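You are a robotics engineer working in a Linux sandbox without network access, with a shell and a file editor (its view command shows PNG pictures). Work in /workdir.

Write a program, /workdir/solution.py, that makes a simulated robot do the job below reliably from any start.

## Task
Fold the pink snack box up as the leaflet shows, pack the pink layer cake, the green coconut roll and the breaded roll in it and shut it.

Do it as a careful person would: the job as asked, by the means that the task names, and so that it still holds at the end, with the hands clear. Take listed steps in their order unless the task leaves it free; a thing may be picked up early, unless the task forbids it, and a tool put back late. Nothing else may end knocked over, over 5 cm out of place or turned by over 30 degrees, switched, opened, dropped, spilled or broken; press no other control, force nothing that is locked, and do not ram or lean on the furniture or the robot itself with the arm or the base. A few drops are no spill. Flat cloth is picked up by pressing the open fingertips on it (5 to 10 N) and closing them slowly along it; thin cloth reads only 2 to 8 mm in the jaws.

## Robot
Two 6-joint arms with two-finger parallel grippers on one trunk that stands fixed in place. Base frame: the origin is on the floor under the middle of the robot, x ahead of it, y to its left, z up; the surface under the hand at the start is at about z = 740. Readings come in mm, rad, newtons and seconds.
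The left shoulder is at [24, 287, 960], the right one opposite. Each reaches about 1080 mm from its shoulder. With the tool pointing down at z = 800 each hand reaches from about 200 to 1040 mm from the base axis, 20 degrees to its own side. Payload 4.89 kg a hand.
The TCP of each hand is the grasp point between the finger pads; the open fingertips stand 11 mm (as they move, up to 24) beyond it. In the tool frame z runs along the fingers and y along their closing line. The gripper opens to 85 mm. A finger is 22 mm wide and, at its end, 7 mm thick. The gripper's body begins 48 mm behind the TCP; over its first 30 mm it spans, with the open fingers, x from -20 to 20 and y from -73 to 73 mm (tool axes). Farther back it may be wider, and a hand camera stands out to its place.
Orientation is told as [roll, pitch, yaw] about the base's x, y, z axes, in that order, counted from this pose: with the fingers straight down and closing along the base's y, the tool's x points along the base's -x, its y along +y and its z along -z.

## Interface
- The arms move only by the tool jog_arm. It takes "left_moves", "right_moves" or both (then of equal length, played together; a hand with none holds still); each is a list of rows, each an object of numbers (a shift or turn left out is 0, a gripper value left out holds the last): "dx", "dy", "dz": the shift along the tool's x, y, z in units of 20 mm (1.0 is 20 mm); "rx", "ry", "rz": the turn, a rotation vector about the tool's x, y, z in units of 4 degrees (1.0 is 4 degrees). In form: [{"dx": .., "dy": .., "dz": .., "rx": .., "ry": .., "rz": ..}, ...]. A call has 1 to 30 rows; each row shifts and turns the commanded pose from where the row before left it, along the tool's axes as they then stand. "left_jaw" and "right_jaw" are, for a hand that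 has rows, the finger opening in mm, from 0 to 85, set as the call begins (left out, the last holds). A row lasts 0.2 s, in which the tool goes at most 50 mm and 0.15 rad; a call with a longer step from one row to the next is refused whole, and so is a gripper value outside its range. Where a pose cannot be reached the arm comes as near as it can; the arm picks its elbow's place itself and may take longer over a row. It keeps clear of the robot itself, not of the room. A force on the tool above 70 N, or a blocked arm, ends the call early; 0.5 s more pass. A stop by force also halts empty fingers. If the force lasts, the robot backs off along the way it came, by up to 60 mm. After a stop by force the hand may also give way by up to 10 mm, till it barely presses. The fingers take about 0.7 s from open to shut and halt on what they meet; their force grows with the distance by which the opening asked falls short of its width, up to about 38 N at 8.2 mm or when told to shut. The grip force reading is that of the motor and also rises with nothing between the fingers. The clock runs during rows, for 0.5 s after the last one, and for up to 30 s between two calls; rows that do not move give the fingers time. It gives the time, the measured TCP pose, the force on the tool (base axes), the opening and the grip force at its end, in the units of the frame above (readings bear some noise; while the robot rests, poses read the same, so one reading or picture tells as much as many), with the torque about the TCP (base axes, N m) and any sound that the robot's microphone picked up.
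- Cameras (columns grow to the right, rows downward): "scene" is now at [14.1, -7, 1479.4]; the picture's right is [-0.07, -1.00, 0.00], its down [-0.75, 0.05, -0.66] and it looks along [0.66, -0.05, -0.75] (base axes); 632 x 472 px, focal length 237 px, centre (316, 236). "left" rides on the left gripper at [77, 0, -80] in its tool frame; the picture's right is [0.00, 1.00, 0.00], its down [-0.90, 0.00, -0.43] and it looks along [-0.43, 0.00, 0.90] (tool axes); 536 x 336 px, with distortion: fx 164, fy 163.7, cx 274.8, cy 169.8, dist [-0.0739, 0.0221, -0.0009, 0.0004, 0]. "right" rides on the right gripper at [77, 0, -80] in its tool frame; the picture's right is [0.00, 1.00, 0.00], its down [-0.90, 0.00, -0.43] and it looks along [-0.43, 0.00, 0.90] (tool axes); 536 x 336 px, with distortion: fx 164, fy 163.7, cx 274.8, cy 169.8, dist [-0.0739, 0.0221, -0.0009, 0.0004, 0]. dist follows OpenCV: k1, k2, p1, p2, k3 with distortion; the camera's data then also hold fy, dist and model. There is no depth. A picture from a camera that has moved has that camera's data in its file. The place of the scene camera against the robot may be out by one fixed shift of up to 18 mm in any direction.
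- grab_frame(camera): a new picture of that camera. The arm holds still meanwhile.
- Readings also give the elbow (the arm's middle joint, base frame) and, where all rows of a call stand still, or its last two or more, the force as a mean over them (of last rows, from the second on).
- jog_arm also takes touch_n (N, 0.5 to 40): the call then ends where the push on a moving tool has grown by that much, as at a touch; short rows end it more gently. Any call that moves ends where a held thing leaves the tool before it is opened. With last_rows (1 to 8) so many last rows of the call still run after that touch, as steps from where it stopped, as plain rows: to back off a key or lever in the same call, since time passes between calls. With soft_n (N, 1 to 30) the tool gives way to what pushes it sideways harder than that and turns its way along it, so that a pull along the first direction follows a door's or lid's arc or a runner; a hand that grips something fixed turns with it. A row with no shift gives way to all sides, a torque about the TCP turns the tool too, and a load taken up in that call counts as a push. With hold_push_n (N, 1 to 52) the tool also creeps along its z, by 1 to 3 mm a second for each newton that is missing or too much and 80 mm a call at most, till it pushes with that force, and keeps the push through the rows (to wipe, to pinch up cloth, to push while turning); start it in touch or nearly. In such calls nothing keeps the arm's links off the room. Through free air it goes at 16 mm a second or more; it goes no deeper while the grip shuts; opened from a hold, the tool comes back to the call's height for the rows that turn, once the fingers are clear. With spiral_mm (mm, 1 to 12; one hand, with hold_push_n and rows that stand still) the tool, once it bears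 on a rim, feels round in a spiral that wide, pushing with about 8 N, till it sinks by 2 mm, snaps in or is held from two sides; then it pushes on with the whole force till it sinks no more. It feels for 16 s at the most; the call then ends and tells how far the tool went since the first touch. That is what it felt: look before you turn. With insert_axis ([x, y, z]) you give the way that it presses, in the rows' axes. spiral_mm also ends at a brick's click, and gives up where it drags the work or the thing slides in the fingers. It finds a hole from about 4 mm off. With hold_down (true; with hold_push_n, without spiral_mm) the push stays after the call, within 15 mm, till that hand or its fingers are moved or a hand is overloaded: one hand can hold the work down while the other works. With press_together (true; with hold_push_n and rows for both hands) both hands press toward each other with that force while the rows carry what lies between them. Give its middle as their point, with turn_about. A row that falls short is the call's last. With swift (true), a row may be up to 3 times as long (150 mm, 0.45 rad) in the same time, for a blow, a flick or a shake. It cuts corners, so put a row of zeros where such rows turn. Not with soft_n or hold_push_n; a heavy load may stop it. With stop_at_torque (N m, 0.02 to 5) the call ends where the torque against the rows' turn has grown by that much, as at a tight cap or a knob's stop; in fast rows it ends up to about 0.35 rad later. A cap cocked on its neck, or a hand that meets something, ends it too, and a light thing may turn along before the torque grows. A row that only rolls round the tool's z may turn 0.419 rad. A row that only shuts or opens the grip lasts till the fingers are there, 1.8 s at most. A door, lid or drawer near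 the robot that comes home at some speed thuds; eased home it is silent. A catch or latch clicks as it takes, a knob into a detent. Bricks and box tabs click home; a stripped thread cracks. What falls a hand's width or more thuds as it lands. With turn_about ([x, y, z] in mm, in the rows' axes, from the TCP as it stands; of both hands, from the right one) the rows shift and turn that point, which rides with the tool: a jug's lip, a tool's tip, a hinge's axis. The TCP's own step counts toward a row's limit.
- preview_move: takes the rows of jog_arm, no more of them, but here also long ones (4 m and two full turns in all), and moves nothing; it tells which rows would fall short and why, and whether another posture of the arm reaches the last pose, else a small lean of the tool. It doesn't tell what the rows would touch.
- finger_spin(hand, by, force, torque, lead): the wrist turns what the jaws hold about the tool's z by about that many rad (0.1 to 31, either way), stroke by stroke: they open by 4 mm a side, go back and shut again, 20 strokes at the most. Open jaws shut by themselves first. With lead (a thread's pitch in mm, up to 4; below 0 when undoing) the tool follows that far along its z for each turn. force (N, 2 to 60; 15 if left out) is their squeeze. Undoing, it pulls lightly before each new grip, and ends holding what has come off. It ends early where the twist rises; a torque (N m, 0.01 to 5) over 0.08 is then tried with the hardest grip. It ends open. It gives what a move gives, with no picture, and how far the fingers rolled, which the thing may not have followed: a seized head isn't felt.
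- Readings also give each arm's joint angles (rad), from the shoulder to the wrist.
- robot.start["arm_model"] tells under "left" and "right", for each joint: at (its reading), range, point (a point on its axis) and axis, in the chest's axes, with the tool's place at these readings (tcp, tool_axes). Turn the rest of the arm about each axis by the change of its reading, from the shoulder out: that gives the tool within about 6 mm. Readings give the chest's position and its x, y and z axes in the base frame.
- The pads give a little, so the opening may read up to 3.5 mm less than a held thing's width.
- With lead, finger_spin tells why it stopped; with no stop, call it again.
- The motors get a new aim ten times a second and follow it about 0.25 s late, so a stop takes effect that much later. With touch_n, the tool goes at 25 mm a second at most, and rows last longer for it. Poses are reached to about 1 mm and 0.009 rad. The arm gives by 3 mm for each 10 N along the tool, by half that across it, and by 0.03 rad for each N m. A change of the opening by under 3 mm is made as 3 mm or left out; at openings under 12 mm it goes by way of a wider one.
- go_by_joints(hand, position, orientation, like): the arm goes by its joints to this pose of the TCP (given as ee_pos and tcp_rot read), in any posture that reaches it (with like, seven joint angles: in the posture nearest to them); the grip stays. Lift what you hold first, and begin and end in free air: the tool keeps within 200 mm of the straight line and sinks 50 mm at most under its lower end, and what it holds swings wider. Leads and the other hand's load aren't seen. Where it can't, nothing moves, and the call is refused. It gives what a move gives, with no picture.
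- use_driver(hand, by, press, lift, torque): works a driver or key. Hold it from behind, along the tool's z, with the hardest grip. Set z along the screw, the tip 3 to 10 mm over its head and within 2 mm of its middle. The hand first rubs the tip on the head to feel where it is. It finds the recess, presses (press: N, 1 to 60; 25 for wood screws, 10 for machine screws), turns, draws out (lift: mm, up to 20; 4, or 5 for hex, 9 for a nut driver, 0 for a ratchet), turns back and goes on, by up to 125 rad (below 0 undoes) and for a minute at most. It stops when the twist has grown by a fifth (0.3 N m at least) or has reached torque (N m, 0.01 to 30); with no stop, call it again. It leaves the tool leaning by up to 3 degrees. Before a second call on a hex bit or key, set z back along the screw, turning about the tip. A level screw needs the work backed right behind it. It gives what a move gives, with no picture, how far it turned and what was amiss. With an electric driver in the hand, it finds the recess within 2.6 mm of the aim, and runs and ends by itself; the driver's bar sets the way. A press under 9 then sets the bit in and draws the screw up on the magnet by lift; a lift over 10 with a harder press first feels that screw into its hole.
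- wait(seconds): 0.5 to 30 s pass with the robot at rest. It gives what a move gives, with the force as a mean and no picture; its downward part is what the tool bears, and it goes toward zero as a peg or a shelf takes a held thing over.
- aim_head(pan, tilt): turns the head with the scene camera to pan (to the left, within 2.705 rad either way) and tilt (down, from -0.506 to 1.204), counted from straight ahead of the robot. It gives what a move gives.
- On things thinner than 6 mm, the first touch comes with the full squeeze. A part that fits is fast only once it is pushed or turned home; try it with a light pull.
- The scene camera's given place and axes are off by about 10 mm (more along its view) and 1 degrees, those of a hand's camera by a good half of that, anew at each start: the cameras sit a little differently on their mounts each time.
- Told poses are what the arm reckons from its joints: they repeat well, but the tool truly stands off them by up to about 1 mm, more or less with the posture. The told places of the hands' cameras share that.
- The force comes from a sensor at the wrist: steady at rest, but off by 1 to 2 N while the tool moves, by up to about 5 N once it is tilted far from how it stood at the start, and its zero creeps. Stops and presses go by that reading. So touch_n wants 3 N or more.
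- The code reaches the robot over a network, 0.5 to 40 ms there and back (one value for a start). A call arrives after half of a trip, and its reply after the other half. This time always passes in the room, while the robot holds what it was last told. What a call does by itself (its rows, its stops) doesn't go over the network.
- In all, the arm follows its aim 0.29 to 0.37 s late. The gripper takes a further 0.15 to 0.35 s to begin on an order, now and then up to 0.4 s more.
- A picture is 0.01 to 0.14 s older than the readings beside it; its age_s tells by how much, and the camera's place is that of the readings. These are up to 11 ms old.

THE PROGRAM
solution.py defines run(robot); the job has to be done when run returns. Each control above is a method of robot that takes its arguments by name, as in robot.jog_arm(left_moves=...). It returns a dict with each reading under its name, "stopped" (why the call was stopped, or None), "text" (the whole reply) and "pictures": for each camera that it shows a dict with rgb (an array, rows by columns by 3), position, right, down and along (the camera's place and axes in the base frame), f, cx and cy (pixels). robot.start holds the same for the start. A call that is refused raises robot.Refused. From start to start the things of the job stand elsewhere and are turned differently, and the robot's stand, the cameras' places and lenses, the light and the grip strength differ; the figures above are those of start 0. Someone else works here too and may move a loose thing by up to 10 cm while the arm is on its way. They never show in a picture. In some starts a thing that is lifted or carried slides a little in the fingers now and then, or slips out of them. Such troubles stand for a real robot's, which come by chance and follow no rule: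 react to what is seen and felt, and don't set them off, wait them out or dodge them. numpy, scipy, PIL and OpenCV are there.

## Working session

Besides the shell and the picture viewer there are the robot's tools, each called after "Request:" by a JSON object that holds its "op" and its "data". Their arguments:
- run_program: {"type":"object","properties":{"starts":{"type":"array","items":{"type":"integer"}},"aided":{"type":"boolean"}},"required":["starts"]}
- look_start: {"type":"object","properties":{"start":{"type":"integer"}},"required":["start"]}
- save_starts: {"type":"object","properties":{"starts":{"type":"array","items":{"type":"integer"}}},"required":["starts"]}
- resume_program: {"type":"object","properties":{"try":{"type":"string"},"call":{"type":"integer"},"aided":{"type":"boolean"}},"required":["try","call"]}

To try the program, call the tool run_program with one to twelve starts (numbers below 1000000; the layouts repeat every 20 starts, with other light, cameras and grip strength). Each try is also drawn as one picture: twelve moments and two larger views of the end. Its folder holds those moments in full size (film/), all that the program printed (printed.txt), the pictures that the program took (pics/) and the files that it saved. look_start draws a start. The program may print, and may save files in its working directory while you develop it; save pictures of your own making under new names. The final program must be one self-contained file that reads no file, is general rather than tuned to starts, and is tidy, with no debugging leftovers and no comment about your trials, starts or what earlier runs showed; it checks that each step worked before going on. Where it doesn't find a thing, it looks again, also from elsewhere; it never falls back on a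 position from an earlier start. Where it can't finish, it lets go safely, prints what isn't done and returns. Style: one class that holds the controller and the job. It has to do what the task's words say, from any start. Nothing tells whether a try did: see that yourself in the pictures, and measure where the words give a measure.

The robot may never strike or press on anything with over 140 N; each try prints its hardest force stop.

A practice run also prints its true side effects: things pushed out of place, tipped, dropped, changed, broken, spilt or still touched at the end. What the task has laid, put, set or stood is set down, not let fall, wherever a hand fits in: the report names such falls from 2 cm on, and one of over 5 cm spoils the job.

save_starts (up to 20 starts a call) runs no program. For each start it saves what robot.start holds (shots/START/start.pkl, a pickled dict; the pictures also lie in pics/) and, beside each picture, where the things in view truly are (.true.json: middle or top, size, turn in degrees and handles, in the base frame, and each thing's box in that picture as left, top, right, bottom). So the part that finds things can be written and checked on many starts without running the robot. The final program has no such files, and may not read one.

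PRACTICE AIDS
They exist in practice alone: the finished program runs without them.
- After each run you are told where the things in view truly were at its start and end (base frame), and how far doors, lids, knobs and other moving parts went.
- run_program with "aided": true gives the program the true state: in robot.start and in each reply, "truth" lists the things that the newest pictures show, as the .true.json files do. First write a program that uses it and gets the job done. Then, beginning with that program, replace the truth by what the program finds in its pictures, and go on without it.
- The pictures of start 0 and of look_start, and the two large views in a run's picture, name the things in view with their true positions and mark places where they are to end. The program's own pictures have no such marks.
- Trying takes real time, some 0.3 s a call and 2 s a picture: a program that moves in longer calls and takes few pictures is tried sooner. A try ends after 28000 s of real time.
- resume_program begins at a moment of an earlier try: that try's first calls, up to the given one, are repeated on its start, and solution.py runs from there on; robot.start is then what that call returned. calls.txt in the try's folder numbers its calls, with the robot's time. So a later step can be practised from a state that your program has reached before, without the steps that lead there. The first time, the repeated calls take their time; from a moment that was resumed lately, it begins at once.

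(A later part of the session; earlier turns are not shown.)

Request:
{"op": "run_program", "data": {"starts": [501,502,505,507,509,512,514,516,517,518]}}

```text
start 501: the program ran to its end; ended at 963 s after 483 calls; force stops 0; side effects: none; picture: runs/086_start501/film.png
truly, at the start (base frame, mm): pink snack box middle [669.0, 57.0, 741.0], turned 9.0 degrees; pink layer cake middle [567.0, -208.0, 754.0], turned -92.0 degrees; pink snack box inside top [669.0, 59.0, 743.0], turned 9.0 degrees; green coconut roll middle [642.0, -206.0, 755.0], turned -88.0 degrees; breaded roll middle [717.0, -203.0, 755.0], turned -84.0 degrees; square bamboo tray middle [638.0, -480.0, 751.0], turned -90.0 degrees; steel cake dish middle [642.0, -206.0, 744.0], turned -88.0 degrees; pink snack box left back ear middle [544.0, 129.0, 741.0], turned to 0.0 degrees (shut 90.0, open 0.0); pink snack box left side middle [559.0, 39.0, 741.0], turned to -0.0 degrees (shut 90.0, open 0.0); pink snack box left lid wing middle [541.0, 220.0, 741.0], turned to 0.0 degrees (shut 90.0, open 0.0); pink snack box back wall middle [654.0, 147.0, 741.0], turned to -0.0 degrees (shut 90.0, open 0.0); pink snack box lid middle [640.0, 233.0, 741.0], turned to -0.0 degrees (shut 90.0, open 0.0); pink snack box left front ear middle [573.0, -52.0, 741.0], turned to -0.0 degrees (shut 90.0, open 0.0); red tin middle [830.0, -530.0, 763.0], turned -90.0 degrees; pink snack box lid flap middle [627.0, 314.0, 741.0], turned to 0.0 degrees (shut 90.0, open 0.0); pink snack box front wall middle [683.0, -34.0, 741.0], turned to -0.0 degrees (shut 90.0, open 0.0)
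truly, at the end (base frame, mm): pink snack box wall top middle [601.0, 4.0, 791.0], turned to 94.1 degrees (shut 90.0, open 0.0); pink snack box front wall middle [602.0, 0.0, 767.0], turned to 89.5 degrees (shut 90.0, open 0.0); pink snack box lid flap middle [601.0, 12.0, 773.0], turned to 87.8 degrees (shut 90.0, open 0.0); pink snack box inner wall middle [601.0, 7.0, 766.0], turned to 85.1 degrees (shut 90.0, open 0.0); steel cake dish middle [642.0, -206.0, 744.0], turned -88.0 degrees; pink snack box lid middle [600.0, 74.0, 792.0], turned to 91.8 degrees (shut 90.0, open 0.0); pink snack box left lid wing middle [519.0, 70.0, 774.0], turned to 91.9 degrees (shut 90.0, open 0.0); pink snack box left side middle [514.0, 66.0, 767.0], turned to 90.0 degrees (shut 90.0, open 0.0); pink snack box right side middle [687.0, 69.0, 767.0], turned to 90.0 degrees (shut 90.0, open 0.0); pink snack box back wall middle [599.0, 135.0, 767.0], turned to 87.4 degrees (shut 90.0, open 0.0); leaflet middle [924.0, 40.0, 873.0], turned -90.0 degrees; square bamboo tray middle [638.0, -480.0, 751.0], turned -90.0 degrees; carrier handle middle [881.0, -370.0, 748.0], turned -90.0 degrees
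truly, parts that move: pink snack box left back ear turns from 90 (shut) to 0 (open) degrees: 0 at the start, -38.6 to 162.5 on the way, 90.6 at the end; pink snack box left side turns from 90 (shut) to 0 (open) degrees: -0 at the start, -0 to 149.2 on the way, 90 at the end; pink snack box left lid wing turns from 90 (shut) to 0 (open) degrees: 0 at the start, 0 to 157 on the way, 91.9 at the end; pink snack box back wall turns from 90 (shut) to 0 (open) degrees: -0 at the start, -0 to 90.7 on the way, 87.4 at the end; pink snack box lid turns from 90 (shut) to 0 (open) degrees: -0 at the start, -0 to 91.8 on the way, 91.8 at the end; pink snack box left front ear turns from 90 (shut) to 0 (open) degrees: -0 at the start, -38.7 to 156.1 on the way, 89.6 at the end; pink snack box lid flap turns from 90 (shut) to 0 (open) degrees: 0 at the start, -3.2 to 116.1 on the way, 87.8 at the end; pink snack box front wall turns from 90 (shut) to 0 (open) degrees: -0 at the start, -0 to 90.6 on the way, 89.5 at the end
The box is folded, packed and shut.

start 502: the program ran to its end; ended at 876 s after 465 calls; force stops 0; side effects: none; picture: runs/086_start502/film.png
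truly, at the start (base frame, mm): pink snack box middle [656.0, 70.0, 741.0], turned -11.0 degrees; pink layer cake middle [575.0, -205.0, 754.0], turned -96.0 degrees; pink snack box inside top [656.0, 72.0, 743.0], turned -11.0 degrees; green coconut roll middle [650.0, -207.0, 755.0], turned -92.0 degrees; breaded roll middle [724.0, -209.0, 755.0], turned -88.0 degrees; pink snack box left back ear middle [563.0, 181.0, 741.0], turned to 0.0 degrees (shut 90.0, open 0.0); pink snack box left side middle [546.0, 91.0, 741.0], turned to -0.0 degrees (shut 90.0, open 0.0); pink snack box left lid wing middle [591.0, 267.0, 741.0], turned to 0.0 degrees (shut 90.0, open 0.0); steel cake dish middle [649.0, -207.0, 744.0], turned -92.0 degrees; pink snack box back wall middle [673.0, 160.0, 741.0], turned to -0.0 degrees (shut 90.0, open 0.0); pink snack box lid middle [689.0, 245.0, 741.0], turned to -0.0 degrees (shut 90.0, open 0.0); pink snack box left front ear middle [529.0, 1.0, 741.0], turned to -0.0 degrees (shut 90.0, open 0.0); pink snack box inner wall middle [628.0, -75.0, 741.0], turned to -0.0 degrees (shut 90.0, open 0.0); pink snack box wall top middle [633.0, -48.0, 741.0], turned to -0.0 degrees (shut 90.0, open 0.0); pink snack box front wall middle [638.0, -20.0, 741.0], turned to -0.0 degrees (shut 90.0, open 0.0); pink snack box lid flap middle [705.0, 326.0, 741.0], turned to 0.0 degrees (shut 90.0, open 0.0)
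truly, at the end (base frame, mm): pink snack box wall top middle [587.0, 6.0, 791.0], turned to 93.5 degrees (shut 90.0, open 0.0); pink snack box front wall middle [586.0, 3.0, 767.0], turned to 89.4 degrees (shut 90.0, open 0.0); pink snack box lid flap middle [587.0, 14.0, 771.0], turned to 87.3 degrees (shut 90.0, open 0.0); steel cake dish middle [649.0, -207.0, 744.0], turned -92.0 degrees; pink snack box lid middle [589.0, 77.0, 792.0], turned to 92.3 degrees (shut 90.0, open 0.0); pink snack box left side middle [503.0, 73.0, 767.0], turned to 89.9 degrees (shut 90.0, open 0.0); pink snack box right side middle [676.0, 66.0, 767.0], turned to 90.1 degrees (shut 90.0, open 0.0); leaflet middle [924.0, 40.0, 873.0], turned -90.0 degrees; square bamboo tray middle [638.0, -480.0, 751.0], turned -90.0 degrees
truly, parts that move: pink snack box left back ear turns from 90 (shut) to 0 (open) degrees: 0 at the start, -44.9 to 164.2 on the way, 90.6 at the end; pink snack box left side turns from 90 (shut) to 0 (open) degrees: -0 at the start, -0.1 to 150.8 on the way, 89.9 at the end; pink snack box left lid wing turns from 90 (shut) to 0 (open) degrees: 0 at the start, 0 to 155.6 on the way, 91.2 at the end; pink snack box back wall turns from 90 (shut) to 0 (open) degrees: -0 at the start, -0 to 90.7 on the way, 87 at the end; pink snack box lid turns from 90 (shut) to 0 (open) degrees: -0 at the start, -0 to 92.3 on the way, 92.3 at the end; pink snack box left front ear turns from 90 (shut) to 0 (open) degrees: -0 at the start, -44.9 to 152.1 on the way, 89.6 at the end; pink snack box inner wall turns from 90 (shut) to 0 (open) degrees: -0 at the start, -1.3 to 109.6 on the way, 85.7 at the end; pink snack box wall top turns from 90 (shut) to 0 (open) degrees: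 -0 at the start, -1.6 to 97.9 on the way, 93.5 at the end
The box is folded, packed and shut.

start 505: the program ran to its end; ended at 846 s after 421 calls; force stops 0; side effects: none; picture: runs/086_start505/film.png
truly, at the start (base frame, mm): pink snack box middle [655.0, 16.0, 741.0], turned 29.0 degrees; pink layer cake middle [562.0, -246.0, 754.0], turned -98.0 degrees; pink snack box inside top [654.0, 17.0, 743.0], turned 29.0 degrees; green coconut roll middle [637.0, -251.0, 755.0], turned -94.0 degrees; breaded roll middle [711.0, -256.0, 755.0], turned -90.0 degrees; square bamboo tray middle [638.0, -480.0, 751.0], turned -90.0 degrees; pink snack box back wall middle [611.0, 96.0, 741.0], turned to -0.0 degrees (shut 90.0, open 0.0); pink snack box lid middle [569.0, 172.0, 741.0], turned to -0.0 degrees (shut 90.0, open 0.0); pink snack box right back ear middle [709.0, 150.0, 741.0], turned to 0.0 degrees (shut 90.0, open 0.0); pink snack box left back ear middle [513.0, 42.0, 741.0], turned to 0.0 degrees (shut 90.0, open 0.0); pink snack box right side middle [753.0, 70.0, 741.0], turned to -0.0 degrees (shut 90.0, open 0.0); pink snack box right lid wing middle [656.0, 223.0, 741.0], turned to 0.0 degrees (shut 90.0, open 0.0); pink snack box left side middle [557.0, -38.0, 741.0], turned to -0.0 degrees (shut 90.0, open 0.0); red tin middle [830.0, -530.0, 763.0], turned -90.0 degrees; pink snack box left lid wing middle [480.0, 126.0, 741.0], turned to 0.0 degrees (shut 90.0, open 0.0); pink snack box front wall middle [699.0, -65.0, 741.0], turned to -0.0 degrees (shut 90.0, open 0.0)
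truly, at the end (base frame, mm): pink snack box wall top middle [599.0, -43.0, 791.0], turned to 92.7 degrees (shut 90.0, open 0.0); pink snack box front wall middle [599.0, -46.0, 767.0], turned to 89.4 degrees (shut 90.0, open 0.0); pink snack box lid flap middle [599.0, -34.0, 771.0], turned to 87.3 degrees (shut 90.0, open 0.0); pink snack box inner wall middle [599.0, -39.0, 767.0], turned to 86.5 degrees (shut 90.0, open 0.0); steel cake dish middle [637.0, -251.0, 744.0], turned -94.0 degrees; pink snack box lid middle [598.0, 28.0, 792.0], turned to 92.4 degrees (shut 90.0, open 0.0); pink snack box left side middle [512.0, 20.0, 767.0], turned to 90.8 degrees (shut 90.0, open 0.0); pink snack box right side middle [685.0, 22.0, 767.0], turned to 90.5 degrees (shut 90.0, open 0.0); pink snack box back wall middle [598.0, 88.0, 767.0], turned to 87.5 degrees (shut 90.0, open 0.0); square bamboo tray middle [638.0, -480.0, 751.0], turned -90.0 degrees; leaflet middle [924.0, 40.0, 873.0], turned -90.0 degrees; carrier handle middle [881.0, -370.0, 748.0], turned -90.0 degrees
truly, parts that move: pink snack box back wall turns from 90 (shut) to 0 (open) degrees: -0 at the start, -0 to 90.7 on the way, 87.5 at the end; pink snack box lid turns from 90 (shut) to 0 (open) degrees: -0 at the start, -0 to 92.4 on the way, 92.4 at the end; pink snack box right back ear turns from 90 (shut) to 0 (open) degrees: 0 at the start, -28.8 to 162 on the way, 91.9 at the end; pink snack box left back ear turns from 90 (shut) to 0 (open) degrees: 0 at the start, -45 to 163.5 on the way, 92 at the end; pink snack box right side turns from 90 (shut) to 0 (open) degrees: -0 at the start, -0 to 147 on the way, 90.5 at the end; pink snack box right lid wing turns from 90 (shut) to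 0 (open) degrees: 0 at the start, 0 to 158 on the way, 93 at the end; pink snack box left side turns from 90 (shut) to 0 (open) degrees: -0 at the start, -0 to 150.8 on the way, 90.8 at the end; pink snack box left lid wing turns from 90 (shut) to 0 (open) degrees: 0 at the start, 0 to 155.3 on the way, 91.4 at the end
The box is folded, packed and shut.

start 507: the program ran to its end; ended at 794 s after 421 calls; force stops 0; side effects: none; picture: runs/086_start507/film.png
truly, at the start (base frame, mm): pink snack box middle [654.0, -95.0, 741.0], turned 0.0 degrees; pink layer cake middle [757.0, -322.0, 754.0], turned 90.0 degrees; pink snack box inside top [654.0, -93.0, 743.0], turned 0.0 degrees; green coconut roll middle [682.0, -327.0, 755.0], turned 94.0 degrees; breaded roll middle [607.0, -332.0, 755.0], turned 98.0 degrees; pink snack box left back ear middle [542.0, -4.0, 741.0], turned to 0.0 degrees (shut 90.0, open 0.0); pink snack box left side middle [542.0, -95.0, 741.0], turned to -0.0 degrees (shut 90.0, open 0.0); pink snack box back wall middle [654.0, -3.0, 741.0], turned to -0.0 degrees (shut 90.0, open 0.0); pink snack box left lid wing middle [553.0, 86.0, 741.0], turned to 0.0 degrees (shut 90.0, open 0.0); pink snack box lid middle [654.0, 83.0, 741.0], turned to -0.0 degrees (shut 90.0, open 0.0); pink snack box left front ear middle [542.0, -188.0, 741.0], turned to -0.0 degrees (shut 90.0, open 0.0); pink snack box front wall middle [654.0, -187.0, 741.0], turned to -0.0 degrees (shut 90.0, open 0.0); pink snack box lid flap middle [654.0, 165.0, 741.0], turned to 0.0 degrees (shut 90.0, open 0.0); pink snack box right back ear middle [765.0, -4.0, 741.0], turned to 0.0 degrees (shut 90.0, open 0.0); pink snack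 box right lid wing middle [754.0, 86.0, 741.0], turned to 0.0 degrees (shut 90.0, open 0.0); pink snack box right side middle [766.0, -95.0, 741.0], turned to -0.0 degrees (shut 90.0, open 0.0)
truly, at the end (base frame, mm): pink snack box wall top middle [595.0, -119.0, 791.0], turned to 93.0 degrees (shut 90.0, open 0.0); pink snack box front wall middle [595.0, -123.0, 767.0], turned to 89.4 degrees (shut 90.0, open 0.0); pink snack box lid flap middle [595.0, -111.0, 772.0], turned to 87.6 degrees (shut 90.0, open 0.0); pink snack box inner wall middle [595.0, -116.0, 767.0], turned to 86.2 degrees (shut 90.0, open 0.0); steel cake dish middle [682.0, -327.0, 744.0], turned 94.0 degrees; pink snack box lid middle [595.0, -49.0, 792.0], turned to 91.9 degrees (shut 90.0, open 0.0); pink snack box left lid wing middle [514.0, -52.0, 774.0], turned to 92.4 degrees (shut 90.0, open 0.0); pink snack box right lid wing middle [676.0, -52.0, 774.0], turned to 91.9 degrees (shut 90.0, open 0.0); pink snack box left side middle [509.0, -56.0, 767.0], turned to 89.9 degrees (shut 90.0, open 0.0); pink snack box right side middle [682.0, -56.0, 767.0], turned to 89.8 degrees (shut 90.0, open 0.0); pink snack box back wall middle [595.0, 12.0, 767.0], turned to 87.4 degrees (shut 90.0, open 0.0); leaflet middle [924.0, -60.0, 873.0], turned -90.0 degrees; square bamboo tray middle [638.0, -580.0, 751.0], turned -90.0 degrees; carrier handle middle [881.0, -470.0, 748.0], turned -90.0 degrees
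truly, parts that move: pink snack box left back ear turns from 90 (shut) to 0 (open) degrees: 0 at the start, -39.4 to 163.4 on the way, 89.4 at the end; pink snack box left side turns from 90 (shut) to 0 (open) degrees: -0 at the start, -0.1 to 149.4 on the way, 89.9 at the end; pink snack box back wall turns from 90 (shut) to 0 (open) degrees: -0 at the start, -0 to 90.7 on the way, 87.4 at the end; pink snack box left lid wing turns from 90 (shut) to 0 (open) degrees: 0 at the start, 0 to 157.5 on the way, 92.4 at the end; pink snack box lid turns from 90 (shut) to 0 (open) degrees: -0 at the start, -0 to 91.9 on the way, 91.9 at the end; pink snack box left front ear turns from 90 (shut) to 0 (open) degrees: -0 at the start, -39.5 to 152.4 on the way, 89.6 at the end; pink snack box front wall turns from 90 (shut) to 0 (open) degrees: -0 at the start, -0 to 90.5 on the way, 89.4 at the end; pink snack box lid flap turns from 90 (shut) to 0 (open) degrees: 0 at the start, -2.9 to 114.3 on the way, 87.6 at the end
The box is folded, packed and shut.

start 509: the program ran to its end; ended at 861 s after 432 calls; force stops 0; side effects: none; picture: runs/086_start509/film.png
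truly, at the start (base frame, mm): pink snack box middle [652.0, 59.0, 741.0], turned 8.0 degrees; pink layer cake middle [561.0, -241.0, 754.0], turned -92.0 degrees; pink snack box inside top [652.0, 60.0, 743.0], turned 8.0 degrees; green coconut roll middle [636.0, -239.0, 755.0], turned -88.0 degrees; breaded roll middle [711.0, -236.0, 755.0], turned -84.0 degrees; pink snack box left back ear middle [529.0, 133.0, 741.0], turned to 0.0 degrees (shut 90.0, open 0.0); pink snack box left side middle [542.0, 42.0, 741.0], turned to -0.0 degrees (shut 90.0, open 0.0); pink snack box back wall middle [639.0, 149.0, 741.0], turned to -0.0 degrees (shut 90.0, open 0.0); pink snack box left lid wing middle [526.0, 223.0, 741.0], turned to 0.0 degrees (shut 90.0, open 0.0); pink snack box lid middle [626.0, 235.0, 741.0], turned to -0.0 degrees (shut 90.0, open 0.0); square bamboo tray middle [638.0, -480.0, 751.0], turned -90.0 degrees; pink snack box left front ear middle [555.0, -49.0, 741.0], turned to -0.0 degrees (shut 90.0, open 0.0); pink snack box front wall middle [665.0, -32.0, 741.0], turned to -0.0 degrees (shut 90.0, open 0.0); pink snack box right back ear middle [749.0, 165.0, 741.0], turned to 0.0 degrees (shut 90.0, open 0.0); pink snack box wall top middle [669.0, -60.0, 741.0], turned to -0.0 degrees (shut 90.0, open 0.0); pink snack box lid flap middle [614.0, 316.0, 741.0], turned to 0.0 degrees (shut 90.0, open 0.0)
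truly, at the end (base frame, mm): pink snack box wall top middle [596.0, -26.0, 791.0], turned to 93.0 degrees (shut 90.0, open 0.0); pink snack box front wall middle [596.0, -30.0, 767.0], turned to 89.4 degrees (shut 90.0, open 0.0); pink snack box lid flap middle [596.0, -18.0, 771.0], turned to 87.3 degrees (shut 90.0, open 0.0); pink snack box inner wall middle [596.0, -22.0, 767.0], turned to 86.2 degrees (shut 90.0, open 0.0); steel cake dish middle [636.0, -239.0, 744.0], turned -88.0 degrees; pink snack box lid middle [596.0, 44.0, 792.0], turned to 92.4 degrees (shut 90.0, open 0.0); pink snack box left side middle [509.0, 38.0, 767.0], turned to 89.9 degrees (shut 90.0, open 0.0); pink snack box right side middle [683.0, 37.0, 767.0], turned to 89.8 degrees (shut 90.0, open 0.0); pink snack box back wall middle [596.0, 105.0, 767.0], turned to 87.5 degrees (shut 90.0, open 0.0); square bamboo tray middle [638.0, -480.0, 751.0], turned -90.0 degrees; leaflet middle [924.0, 40.0, 873.0], turned -90.0 degrees; carrier handle middle [880.0, -370.0, 748.0], turned -90.0 degrees
truly, parts that move: pink snack box left back ear turns from 90 (shut) to 0 (open) degrees: 0 at the start, -42.4 to 163 on the way, 91.2 at the end; pink snack box left side turns from 90 (shut) to 0 (open) degrees: -0 at the start, -0.1 to 150.1 on the way, 89.9 at the end; pink snack box back wall turns from 90 (shut) to 0 (open) degrees: -0 at the start, -0 to 90.7 on the way, 87.5 at the end; pink snack box left lid wing turns from 90 (shut) to 0 (open) degrees: 0 at the start, 0 to 156 on the way, 91.7 at the end; pink snack box lid turns from 90 (shut) to 0 (open) degrees: -0 at the start, -0 to 92.4 on the way, 92.4 at the end; pink snack box left front ear turns from 90 (shut)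 to 0 (open) degrees: -0 at the start, -42.5 to 150.7 on the way, 89.6 at the end; pink snack box front wall turns from 90 (shut) to 0 (open) degrees: -0 at the start, -0 to 90.5 on the way, 89.4 at the end; pink snack box right back ear turns from 90 (shut) to 0 (open) degrees: 0 at the start, -27.9 to 163.4 on the way, 91.2 at the end
The box is folded, packed and shut.

start 512: the program ran to its end; ended at 877 s after 450 calls; force stops 0; side effects: none; picture: runs/086_start512/film.png
truly, at the start (base frame, mm): pink snack box middle [620.0, 7.0, 741.0], turned -3.0 degrees; pink layer cake middle [563.0, -265.0, 754.0], turned -90.0 degrees; pink snack box inside top [620.0, 9.0, 743.0], turned -3.0 degrees; green coconut roll middle [638.0, -260.0, 755.0], turned -86.0 degrees; breaded roll middle [713.0, -255.0, 755.0], turned -82.0 degrees; pink snack box back wall middle [625.0, 99.0, 741.0], turned to -0.0 degrees (shut 90.0, open 0.0); pink snack box lid middle [629.0, 185.0, 741.0], turned to -0.0 degrees (shut 90.0, open 0.0); pink snack box right back ear middle [736.0, 93.0, 741.0], turned to 0.0 degrees (shut 90.0, open 0.0); pink snack box right lid wing middle [730.0, 183.0, 741.0], turned to 0.0 degrees (shut 90.0, open 0.0); pink snack box left back ear middle [513.0, 103.0, 741.0], turned to 0.0 degrees (shut 90.0, open 0.0); pink snack box left lid wing middle [529.0, 193.0, 741.0], turned to 0.0 degrees (shut 90.0, open 0.0); pink snack box right side middle [732.0, 1.0, 741.0], turned to -0.0 degrees (shut 90.0, open 0.0); pink snack box lid flap middle [633.0, 267.0, 741.0], turned to 0.0 degrees (shut 90.0, open 0.0); pink snack box left side middle [509.0, 12.0, 741.0], turned to -0.0 degrees (shut 90.0, open 0.0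); steel cake dish middle [638.0, -260.0, 744.0], turned -86.0 degrees; pink snack box front wall middle [616.0, -85.0, 741.0], turned to -0.0 degrees (shut 90.0, open 0.0)
truly, at the end (base frame, mm): pink snack box wall top middle [601.0, -49.0, 791.0], turned to 93.5 degrees (shut 90.0, open 0.0); pink snack box front wall middle [602.0, -53.0, 767.0], turned to 89.4 degrees (shut 90.0, open 0.0); pink snack box inner wall middle [601.0, -46.0, 766.0], turned to 85.7 degrees (shut 90.0, open 0.0); pink snack box lid flap middle [601.0, -41.0, 770.0], turned to 86.7 degrees (shut 90.0, open 0.0); steel cake dish middle [638.0, -260.0, 744.0], turned -86.0 degrees; pink snack box lid middle [599.0, 21.0, 791.0], turned to 92.9 degrees (shut 90.0, open 0.0); pink snack box right side middle [686.0, 17.0, 767.0], turned to 89.8 degrees (shut 90.0, open 0.0); pink snack box left side middle [513.0, 12.0, 767.0], turned to 90.1 degrees (shut 90.0, open 0.0); square bamboo tray middle [638.0, -480.0, 751.0], turned -90.0 degrees; leaflet middle [920.0, 37.0, 873.0], turned -89.0 degrees; carrier handle middle [880.0, -370.0, 748.0], turned -90.0 degrees
truly, parts that move: pink snack box back wall turns from 90 (shut) to 0 (open) degrees: -0 at the start, -0 to 90.7 on the way, 87 at the end; pink snack box lid turns from 90 (shut) to 0 (open) degrees: -0 at the start, -0 to 92.9 on the way, 92.9 at the end; pink snack box right back ear turns from 90 (shut) to 0 (open) degrees: 0 at the start, -27.9 to 163.2 on the way, 90.9 at the end; pink snack box right lid wing turns from 90 (shut) to 0 (open) degrees: 0 at the start, 0 to 157.2 on the way, 92 at the end; pink snack box left back ear turns from 90 (shut) to 0 (open) degrees: 0 at the start, -50.4 to 162.4 on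 the way, 91.1 at the end; pink snack box left lid wing turns from 90 (shut) to 0 (open) degrees: 0 at the start, 0 to 157.1 on the way, 91.9 at the end; pink snack box right side turns from 90 (shut) to 0 (open) degrees: -0 at the start, -0 to 146.8 on the way, 89.8 at the end; pink snack box lid flap turns from 90 (shut) to 0 (open) degrees: 0 at the start, -2.2 to 112.2 on the way, 86.7 at the end
The box is folded, packed and shut.

start 514: the program ran to its end; ended at 904 s after 448 calls; force stops 0; side effects: none; picture: runs/086_start514/film.png
truly, at the start (base frame, mm): pink snack box middle [707.0, -29.0, 741.0], turned -7.0 degrees; pink layer cake middle [616.0, -296.0, 754.0], turned -104.0 degrees; pink snack box inside top [708.0, -28.0, 743.0], turned -7.0 degrees; green coconut roll middle [690.0, -309.0, 755.0], turned -100.0 degrees; breaded roll middle [764.0, -322.0, 755.0], turned -96.0 degrees; pink snack box left back ear middle [608.0, 75.0, 741.0], turned to 0.0 degrees (shut 90.0, open 0.0); pink snack box left side middle [597.0, -16.0, 741.0], turned to -0.0 degrees (shut 90.0, open 0.0); square bamboo tray middle [688.0, -580.0, 751.0], turned -90.0 degrees; pink snack box left lid wing middle [629.0, 163.0, 741.0], turned to 0.0 degrees (shut 90.0, open 0.0); steel cake dish middle [690.0, -309.0, 744.0], turned -100.0 degrees; pink snack box back wall middle [718.0, 62.0, 741.0], turned to -0.0 degrees (shut 90.0, open 0.0); pink snack box left front ear middle [586.0, -108.0, 741.0], turned to -0.0 degrees (shut 90.0, open 0.0); pink snack box lid middle [729.0, 148.0, 741.0], turned to -0.0 degrees (shut 90.0, open 0.0); pink snack box front wall middle [697.0, -120.0, 741.0], turned to -0.0 degrees (shut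 90.0, open 0.0); pink snack box wall top middle [693.0, -149.0, 741.0], turned to -0.0 degrees (shut 90.0, open 0.0); sambal pot middle [615.0, -760.0, 753.0], turned -90.0 degrees
truly, at the end (base frame, mm): pink snack box wall top middle [650.0, -97.0, 791.0], turned to 93.5 degrees (shut 90.0, open 0.0); pink snack box front wall middle [650.0, -101.0, 767.0], turned to 89.4 degrees (shut 90.0, open 0.0); pink snack box inner wall middle [650.0, -93.0, 766.0], turned to 85.7 degrees (shut 90.0, open 0.0); pink snack box lid flap middle [650.0, -89.0, 771.0], turned to 87.0 degrees (shut 90.0, open 0.0); steel cake dish middle [690.0, -309.0, 744.0], turned -100.0 degrees; pink snack box lid middle [649.0, -27.0, 791.0], turned to 92.7 degrees (shut 90.0, open 0.0); pink snack box left side middle [563.0, -35.0, 767.0], turned to 89.9 degrees (shut 90.0, open 0.0); pink snack box right side middle [736.0, -32.0, 767.0], turned to 89.8 degrees (shut 90.0, open 0.0); pink snack box back wall middle [648.0, 34.0, 767.0], turned to 87.5 degrees (shut 90.0, open 0.0); leaflet middle [974.0, -60.0, 873.0], turned -90.0 degrees; square bamboo tray middle [688.0, -580.0, 751.0], turned -90.0 degrees; carrier handle middle [931.0, -470.0, 748.0], turned -90.0 degrees
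truly, parts that move: pink snack box left back ear turns from 90 (shut) to 0 (open) degrees: 0 at the start, -44.8 to 162.5 on the way, 89.5 at the end; pink snack box left side turns from 90 (shut) to 0 (open) degrees: -0 at the start, -0.1 to 150.7 on the way, 89.9 at the end; pink snack box left lid wing turns from 90 (shut) to 0 (open) degrees: 0 at the start, 0 to 156.3 on the way, 91.7 at the end; pink snack box back wall turns from 90 (shut) to 0 (open) degrees: -0 at the start, -0 to 90.6 on the way, 87.5 at the end; pink snack box left front ear turns from 90 (shut) to 0 (open) degrees: -0 at the start, -44.9 to 154 on the way, 89.6 at the end; pink snack box lid turns from 90 (shut) to 0 (open) degrees: -0 at the start, -0 to 92.7 on the way, 92.7 at the end; pink snack box front wall turns from 90 (shut) to 0 (open) degrees: -0 at the start, -0 to 90.6 on the way, 89.4 at the end; pink snack box wall top turns from 90 (shut) to 0 (open) degrees: -0 at the start, -0 to 97.8 on the way, 93.5 at the end
The box is folded, packed and shut.

start 516: the program ran to its end; ended at 887 s after 464 calls; force stops 0; side effects: none; picture: runs/086_start516/film.png
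truly, at the start (base frame, mm): pink snack box middle [618.0, 28.0, 741.0], turned -20.0 degrees; pink layer cake middle [605.0, -233.0, 754.0], turned -93.0 degrees; pink snack box inside top [618.0, 30.0, 743.0], turned -20.0 degrees; green coconut roll middle [680.0, -231.0, 755.0], turned -89.0 degrees; breaded roll middle [755.0, -229.0, 755.0], turned -85.0 degrees; pink snack box left back ear middle [545.0, 152.0, 741.0], turned to 0.0 degrees (shut 90.0, open 0.0); pink snack box left side middle [513.0, 67.0, 741.0], turned to -0.0 degrees (shut 90.0, open 0.0); pink snack box back wall middle [649.0, 114.0, 741.0], turned to -0.0 degrees (shut 90.0, open 0.0); pink snack box left lid wing middle [586.0, 233.0, 741.0], turned to 0.0 degrees (shut 90.0, open 0.0); pink snack box lid middle [679.0, 195.0, 741.0], turned to -0.0 degrees (shut 90.0, open 0.0); pink snack box left front ear middle [481.0, -20.0, 741.0], turned to -0.0 degrees (shut 90.0, open 0.0); pink snack box front wall middle [586.0, -58.0, 741.0], turned to -0.0 degrees (shut 90.0, open 0.0); pink snack box wall top middle [576.0, -84.0, 741.0], turned to -0.0 degrees (shut 90.0, open 0.0); pink snack box right back ear middle [754.0, 75.0, 741.0], turned to 0.0 degrees (shut 90.0, open 0.0); pink snack box right side middle [722.0, -11.0, 741.0], turned to -0.0 degrees (shut 90.0, open 0.0); pink snack box lid flap middle [708.0, 272.0, 741.0], turned to 0.0 degrees (shut 90.0, open 0.0)
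truly, at the end (base frame, mm): pink snack box wall top middle [595.0, -15.0, 791.0], turned to 93.2 degrees (shut 90.0, open 0.0); pink snack box front wall middle [595.0, -18.0, 767.0], turned to 89.4 degrees (shut 90.0, open 0.0); pink snack box lid flap middle [596.0, -7.0, 771.0], turned to 87.2 degrees (shut 90.0, open 0.0); pink snack box inner wall middle [596.0, -11.0, 766.0], turned to 86.0 degrees (shut 90.0, open 0.0); steel cake dish middle [680.0, -231.0, 744.0], turned -89.0 degrees; pink snack box lid middle [601.0, 55.0, 792.0], turned to 92.4 degrees (shut 90.0, open 0.0); pink snack box left lid wing middle [519.0, 59.0, 773.0], turned to 91.7 degrees (shut 90.0, open 0.0); pink snack box left side middle [514.0, 55.0, 767.0], turned to 89.9 degrees (shut 90.0, open 0.0); pink snack box right side middle [686.0, 42.0, 767.0], turned to 90.1 degrees (shut 90.0, open 0.0); pink snack box back wall middle [605.0, 116.0, 767.0], turned to 87.5 degrees (shut 90.0, open 0.0); leaflet middle [924.0, 40.0, 873.0], turned -90.0 degrees; square bamboo tray middle [638.0, -480.0, 751.0], turned -90.0 degrees; carrier handle middle [881.0, -370.0, 748.0], turned -90.0 degrees
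truly, parts that move: pink snack box left back ear turns from 90 (shut) to 0 (open) degrees: 0 at the start, -43.8 to 163.6 on the way, 89.4 at the end; pink snack box left side turns from 90 (shut) to 0 (open) degrees: -0 at the start, -0 to 150.5 on the way, 89.9 at the end; pink snack box back wall turns from 90 (shut) to 0 (open) degrees: -0 at the start, -0 to 90.7 on the way, 87.5 at the end; pink snack box left lid wing turns from 90 (shut) to 0 (open) degrees: 0 at the start, 0 to 156.2 on the way, 91.7 at the end; pink snack box lid turns from 90 (shut) to 0 (open) degrees: -0 at the start, -0 to 92.4 on the way, 92.4 at the end; pink snack box left front ear turns from 90 (shut) to 0 (open) degrees: -0 at the start, -43.8 to 152.8 on the way, 89.6 at the end; pink snack box front wall turns from 90 (shut) to 0 (open) degrees: -0 at the start, -0 to 90.6 on the way, 89.4 at the end; pink snack box wall top turns from 90 (shut) to 0 (open) degrees: -0 at the start, -1.1 to 98 on the way, 93.2 at the end
The box is folded, packed and shut.

start 517: the program ran to its end; ended at 843 s after 423 calls; force stops 0; side effects: none; picture: runs/086_start517/film.png
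truly, at the start (base frame, mm): pink snack box middle [630.0, 43.0, 741.0], turned -18.0 degrees; pink layer cake middle [583.0, -237.0, 754.0], turned -93.0 degrees; pink snack box inside top [631.0, 45.0, 743.0], turned -18.0 degrees; green coconut roll middle [658.0, -236.0, 755.0], turned -89.0 degrees; breaded roll middle [733.0, -236.0, 755.0], turned -85.0 degrees; pink snack box back wall middle [659.0, 130.0, 741.0], turned to -0.0 degrees (shut 90.0, open 0.0); pink snack box lid middle [686.0, 212.0, 741.0], turned to -0.0 degrees (shut 90.0, open 0.0); pink snack box right back ear middle [765.0, 94.0, 741.0], turned to 0.0 degrees (shut 90.0, open 0.0); pink snack box right lid wing middle [783.0, 183.0, 741.0], turned to 0.0 degrees (shut 90.0, open 0.0); pink snack box left back ear middle [553.0, 165.0, 741.0], turned to 0.0 degrees (shut 90.0, open 0.0); pink snack box right side middle [736.0, 8.0, 741.0], turned to -0.0 degrees (shut 90.0, open 0.0); pink snack box left lid wing middle [592.0, 247.0, 741.0], turned to 0.0 degrees (shut 90.0, open 0.0); pink snack box left side middle [524.0, 78.0, 741.0], turned to -0.0 degrees (shut 90.0, open 0.0); pink snack box lid flap middle [712.0, 290.0, 741.0], turned to 0.0 degrees (shut 90.0, open 0.0); leaflet middle [924.0, 40.0, 873.0], turned -90.0 degrees; pink snack box front wall middle [601.0, -44.0, 741.0], turned to -0.0 degrees (shut 90.0, open 0.0)
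truly, at the end (base frame, mm): pink snack box wall top middle [587.0, -24.0, 791.0], turned to 93.0 degrees (shut 90.0, open 0.0); pink snack box front wall middle [587.0, -27.0, 767.0], turned to 89.4 degrees (shut 90.0, open 0.0); pink snack box lid flap middle [587.0, -15.0, 771.0], turned to 87.2 degrees (shut 90.0, open 0.0); pink snack box inner wall middle [587.0, -20.0, 767.0], turned to 86.2 degrees (shut 90.0, open 0.0); steel cake dish middle [658.0, -236.0, 744.0], turned -89.0 degrees; pink snack box lid middle [590.0, 47.0, 792.0], turned to 92.4 degrees (shut 90.0, open 0.0); pink snack box left lid wing middle [509.0, 48.0, 773.0], turned to 93.5 degrees (shut 90.0, open 0.0); pink snack box right lid wing middle [671.0, 41.0, 773.0], turned to 92.1 degrees (shut 90.0, open 0.0); pink snack box left side middle [503.0, 44.0, 767.0], turned to 89.9 degrees (shut 90.0, open 0.0); pink snack box right side middle [676.0, 36.0, 767.0], turned to 89.9 degrees (shut 90.0, open 0.0); pink snack box back wall middle [593.0, 108.0, 767.0], turned to 87.5 degrees (shut 90.0, open 0.0); square bamboo tray middle [638.0, -480.0, 751.0], turned -90.0 degrees; leaflet middle [924.0, 40.0, 873.0], turned -90.0 degrees; carrier handle middle [880.0, -370.0, 748.0], turned -90.0 degrees
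truly, parts that move: pink snack box back wall turns from 90 (shut) to 0 (open) degrees: -0 at the start, -0 to 90.7 on the way, 87.5 at the end; pink snack box lid turns from 90 (shut) to 0 (open) degrees: -0 at the start, -0 to 92.4 on the way, 92.4 at the end; pink snack box right back ear turns from 90 (shut) to 0 (open) degrees: 0 at the start, -27.9 to 162.3 on the way, 90.6 at the end; pink snack box right lid wing turns from 90 (shut) to 0 (open) degrees: 0 at the start, 0 to 156.7 on the way, 92.1 at the end; pink snack box left back ear turns from 90 (shut) to 0 (open) degrees: 0 at the start, -45.6 to 163.1 on the way, 90.5 at the end; pink snack box right side turns from 90 (shut) to 0 (open) degrees: -0 at the start, -0 to 146.7 on the way, 89.9 at the end; pink snack box left lid wing turns from 90 (shut) to 0 (open) degrees: 0 at the start, 0 to 159 on the way, 93.5 at the end; pink snack box left side turns from 90 (shut) to 0 (open) degrees: -0 at the start, -0.1 to 151 on the way, 89.9 at the end
The box is folded, packed and shut.

start 518: the program ran to its end; ended at 808 s after 429 calls; force stops 0; side effects: none; picture: runs/086_start518/film.png
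truly, at the start (base frame, mm): pink snack box middle [662.0, 69.0, 741.0], turned 15.0 degrees; pink layer cake middle [562.0, -221.0, 754.0], turned -94.0 degrees; pink snack box inside top [661.0, 70.0, 743.0], turned 15.0 degrees; green coconut roll middle [637.0, -222.0, 755.0], turned -90.0 degrees; breaded roll middle [712.0, -222.0, 755.0], turned -86.0 degrees; pink snack box back wall middle [638.0, 157.0, 741.0], turned to -0.0 degrees (shut 90.0, open 0.0); pink snack box left back ear middle [530.0, 128.0, 741.0], turned to 0.0 degrees (shut 90.0, open 0.0); pink snack box left lid wing middle [518.0, 218.0, 741.0], turned to 0.0 degrees (shut 90.0, open 0.0); pink snack box lid middle [616.0, 241.0, 741.0], turned to -0.0 degrees (shut 90.0, open 0.0); pink snack box lid flap middle [594.0, 320.0, 741.0], turned to 0.0 degrees (shut 90.0, open 0.0); pink snack box left side middle [554.0, 40.0, 741.0], turned to -0.0 degrees (shut 90.0, open 0.0); steel cake dish middle [637.0, -222.0, 744.0], turned -90.0 degrees; pink snack box right lid wing middle [712.0, 270.0, 741.0], turned to 0.0 degrees (shut 90.0, open 0.0); pink snack box right back ear middle [746.0, 186.0, 741.0], turned to 0.0 degrees (shut 90.0, open 0.0); square bamboo tray middle [638.0, -480.0, 751.0], turned -90.0 degrees; pink snack box right side middle [770.0, 98.0, 741.0], turned to -0.0 degrees (shut 90.0, open 0.0)
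truly, at the end (base frame, mm): pink snack box wall top middle [601.0, -11.0, 791.0], turned to 93.2 degrees (shut 90.0, open 0.0); pink snack box front wall middle [601.0, -15.0, 767.0], turned to 89.4 degrees (shut 90.0, open 0.0); pink snack box lid flap middle [601.0, -3.0, 772.0], turned to 87.4 degrees (shut 90.0, open 0.0); pink snack box inner wall middle [601.0, -8.0, 766.0], turned to 86.0 degrees (shut 90.0, open 0.0); steel cake dish middle [637.0, -222.0, 744.0], turned -90.0 degrees; pink snack box lid middle [600.0, 59.0, 792.0], turned to 92.3 degrees (shut 90.0, open 0.0); pink snack box left side middle [514.0, 51.0, 767.0], turned to 89.9 degrees (shut 90.0, open 0.0); pink snack box right side middle [687.0, 53.0, 767.0], turned to 90.0 degrees (shut 90.0, open 0.0); leaflet middle [924.0, 40.0, 873.0], turned -90.0 degrees; square bamboo tray middle [638.0, -480.0, 751.0], turned -90.0 degrees; carrier handle middle [881.0, -370.0, 748.0], turned -90.0 degrees
truly, parts that move: pink snack box back wall turns from 90 (shut) to 0 (open) degrees: -0 at the start, -0 to 90.7 on the way, 87.2 at the end; pink snack box left back ear turns from 90 (shut) to 0 (open) degrees: 0 at the start, -44.5 to 163.2 on the way, 91.4 at the end; pink snack box left lid wing turns from 90 (shut) to 0 (open) degrees: 0 at the start, 0 to 156.4 on the way, 91.7 at the end; pink snack box lid turns from 90 (shut) to 0 (open) degrees: -0 at the start, -0 to 92.3 on the way, 92.3 at the end; pink snack box lid flap turns from 90 (shut) to 0 (open) degrees: 0 at the start, -2.3 to 113.5 on the way, 87.4 at the end; pink snack box left side turns from 90 (shut) to 0 (open) degrees: -0 at the start, -0 to 150.7 on the way, 89.9 at the end; pink snack box right lid wing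 turns from 90 (shut) to 0 (open) degrees: 0 at the start, 0 to 157.3 on the way, 92.3 at the end; pink snack box right back ear turns from 90 (shut) to 0 (open) degrees: 0 at the start, -27.9 to 163.5 on the way, 91.5 at the end
The box is folded, packed and shut.
```

```bash
cd /workdir && cat dev/ends.py && python dev/ends.py 086 && ls runs/086_start501 runs/086_start501/pics | head -100
```

```text
import sys,glob,cv2,numpy as np
ims=[]
for d in sorted(sum([glob.glob(f'/workdir/runs/{r}_*') for r in sys.argv[1:]],[])):
    p=sorted(glob.glob(d+'/pics/*_right.png'))
    a,b=[cv2.imread(f) for f in (p[-4],p[-1])]
    im=np.hstack([a[60:270,150:400],b[100:310,150:400]]); im=np.clip(im*1.25,0,255).astype(np.uint8)
    cv2.putText(im,d.split('start')[-1],(4,16),0,0.55,(0,255,255),1,cv2.LINE_AA); ims.append(im)
while len(ims)%3: ims.append(ims[0]*0)
cv2.imwrite('/workdir/v/a.png',np.vstack([np.hstack(ims[i:i+3]) for i in range(0,len(ims),3)]))
runs/086_start501:
calls.txt
film
film.png
pics
printed.txt
solution.py

runs/086_start501/pics:
000_left.json
000_left.png
000_right.json
000_right.png
000_scene.json
000_scene.png
002_left.json
002_left.png
006_left.json
006_left.png
009_left.json
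009_left.png
011_left.json
011_left.png
014_left.json
014_left.png
017_left.json
017_left.png
022_right.json
022_right.png
025_right.json
025_right.png
027_right.json
027_right.png
030_right.json
030_right.png
032_right.json
032_right.png
035_right.json
035_right.png
037_right.json
037_right.png
043_right.json
043_right.png
064_right.json
064_right.png
066_right.json
066_right.png
086_right.json
086_right.png
095_right.json
095_right.png
126_right.json
126_right.png
148_right.json
148_right.png
160_right.json
160_right.png
171_right.json
171_right.png
197_right.json
197_right.png
240_right.json
240_right.png
248_right.json
248_right.png
255_left.json
255_left.png
264_left.json
264_left.png
273_left.json
273_left.png
290_left.json
290_left.png
294_left.json
294_left.png
305_right.json
305_right.png
315_right.json
315_right.png
325_right.json
325_right.png
333_right.json
333_right.png
343_left.json
343_left.png
345_left.json
345_left.png
364_right.json
364_right.png
366_right.json
366_right.png
368_right.json
368_right.png
369_right.json
369_right.png
371_right.json
371_right.png
374_right.json
374_right.png
375_right.json
```

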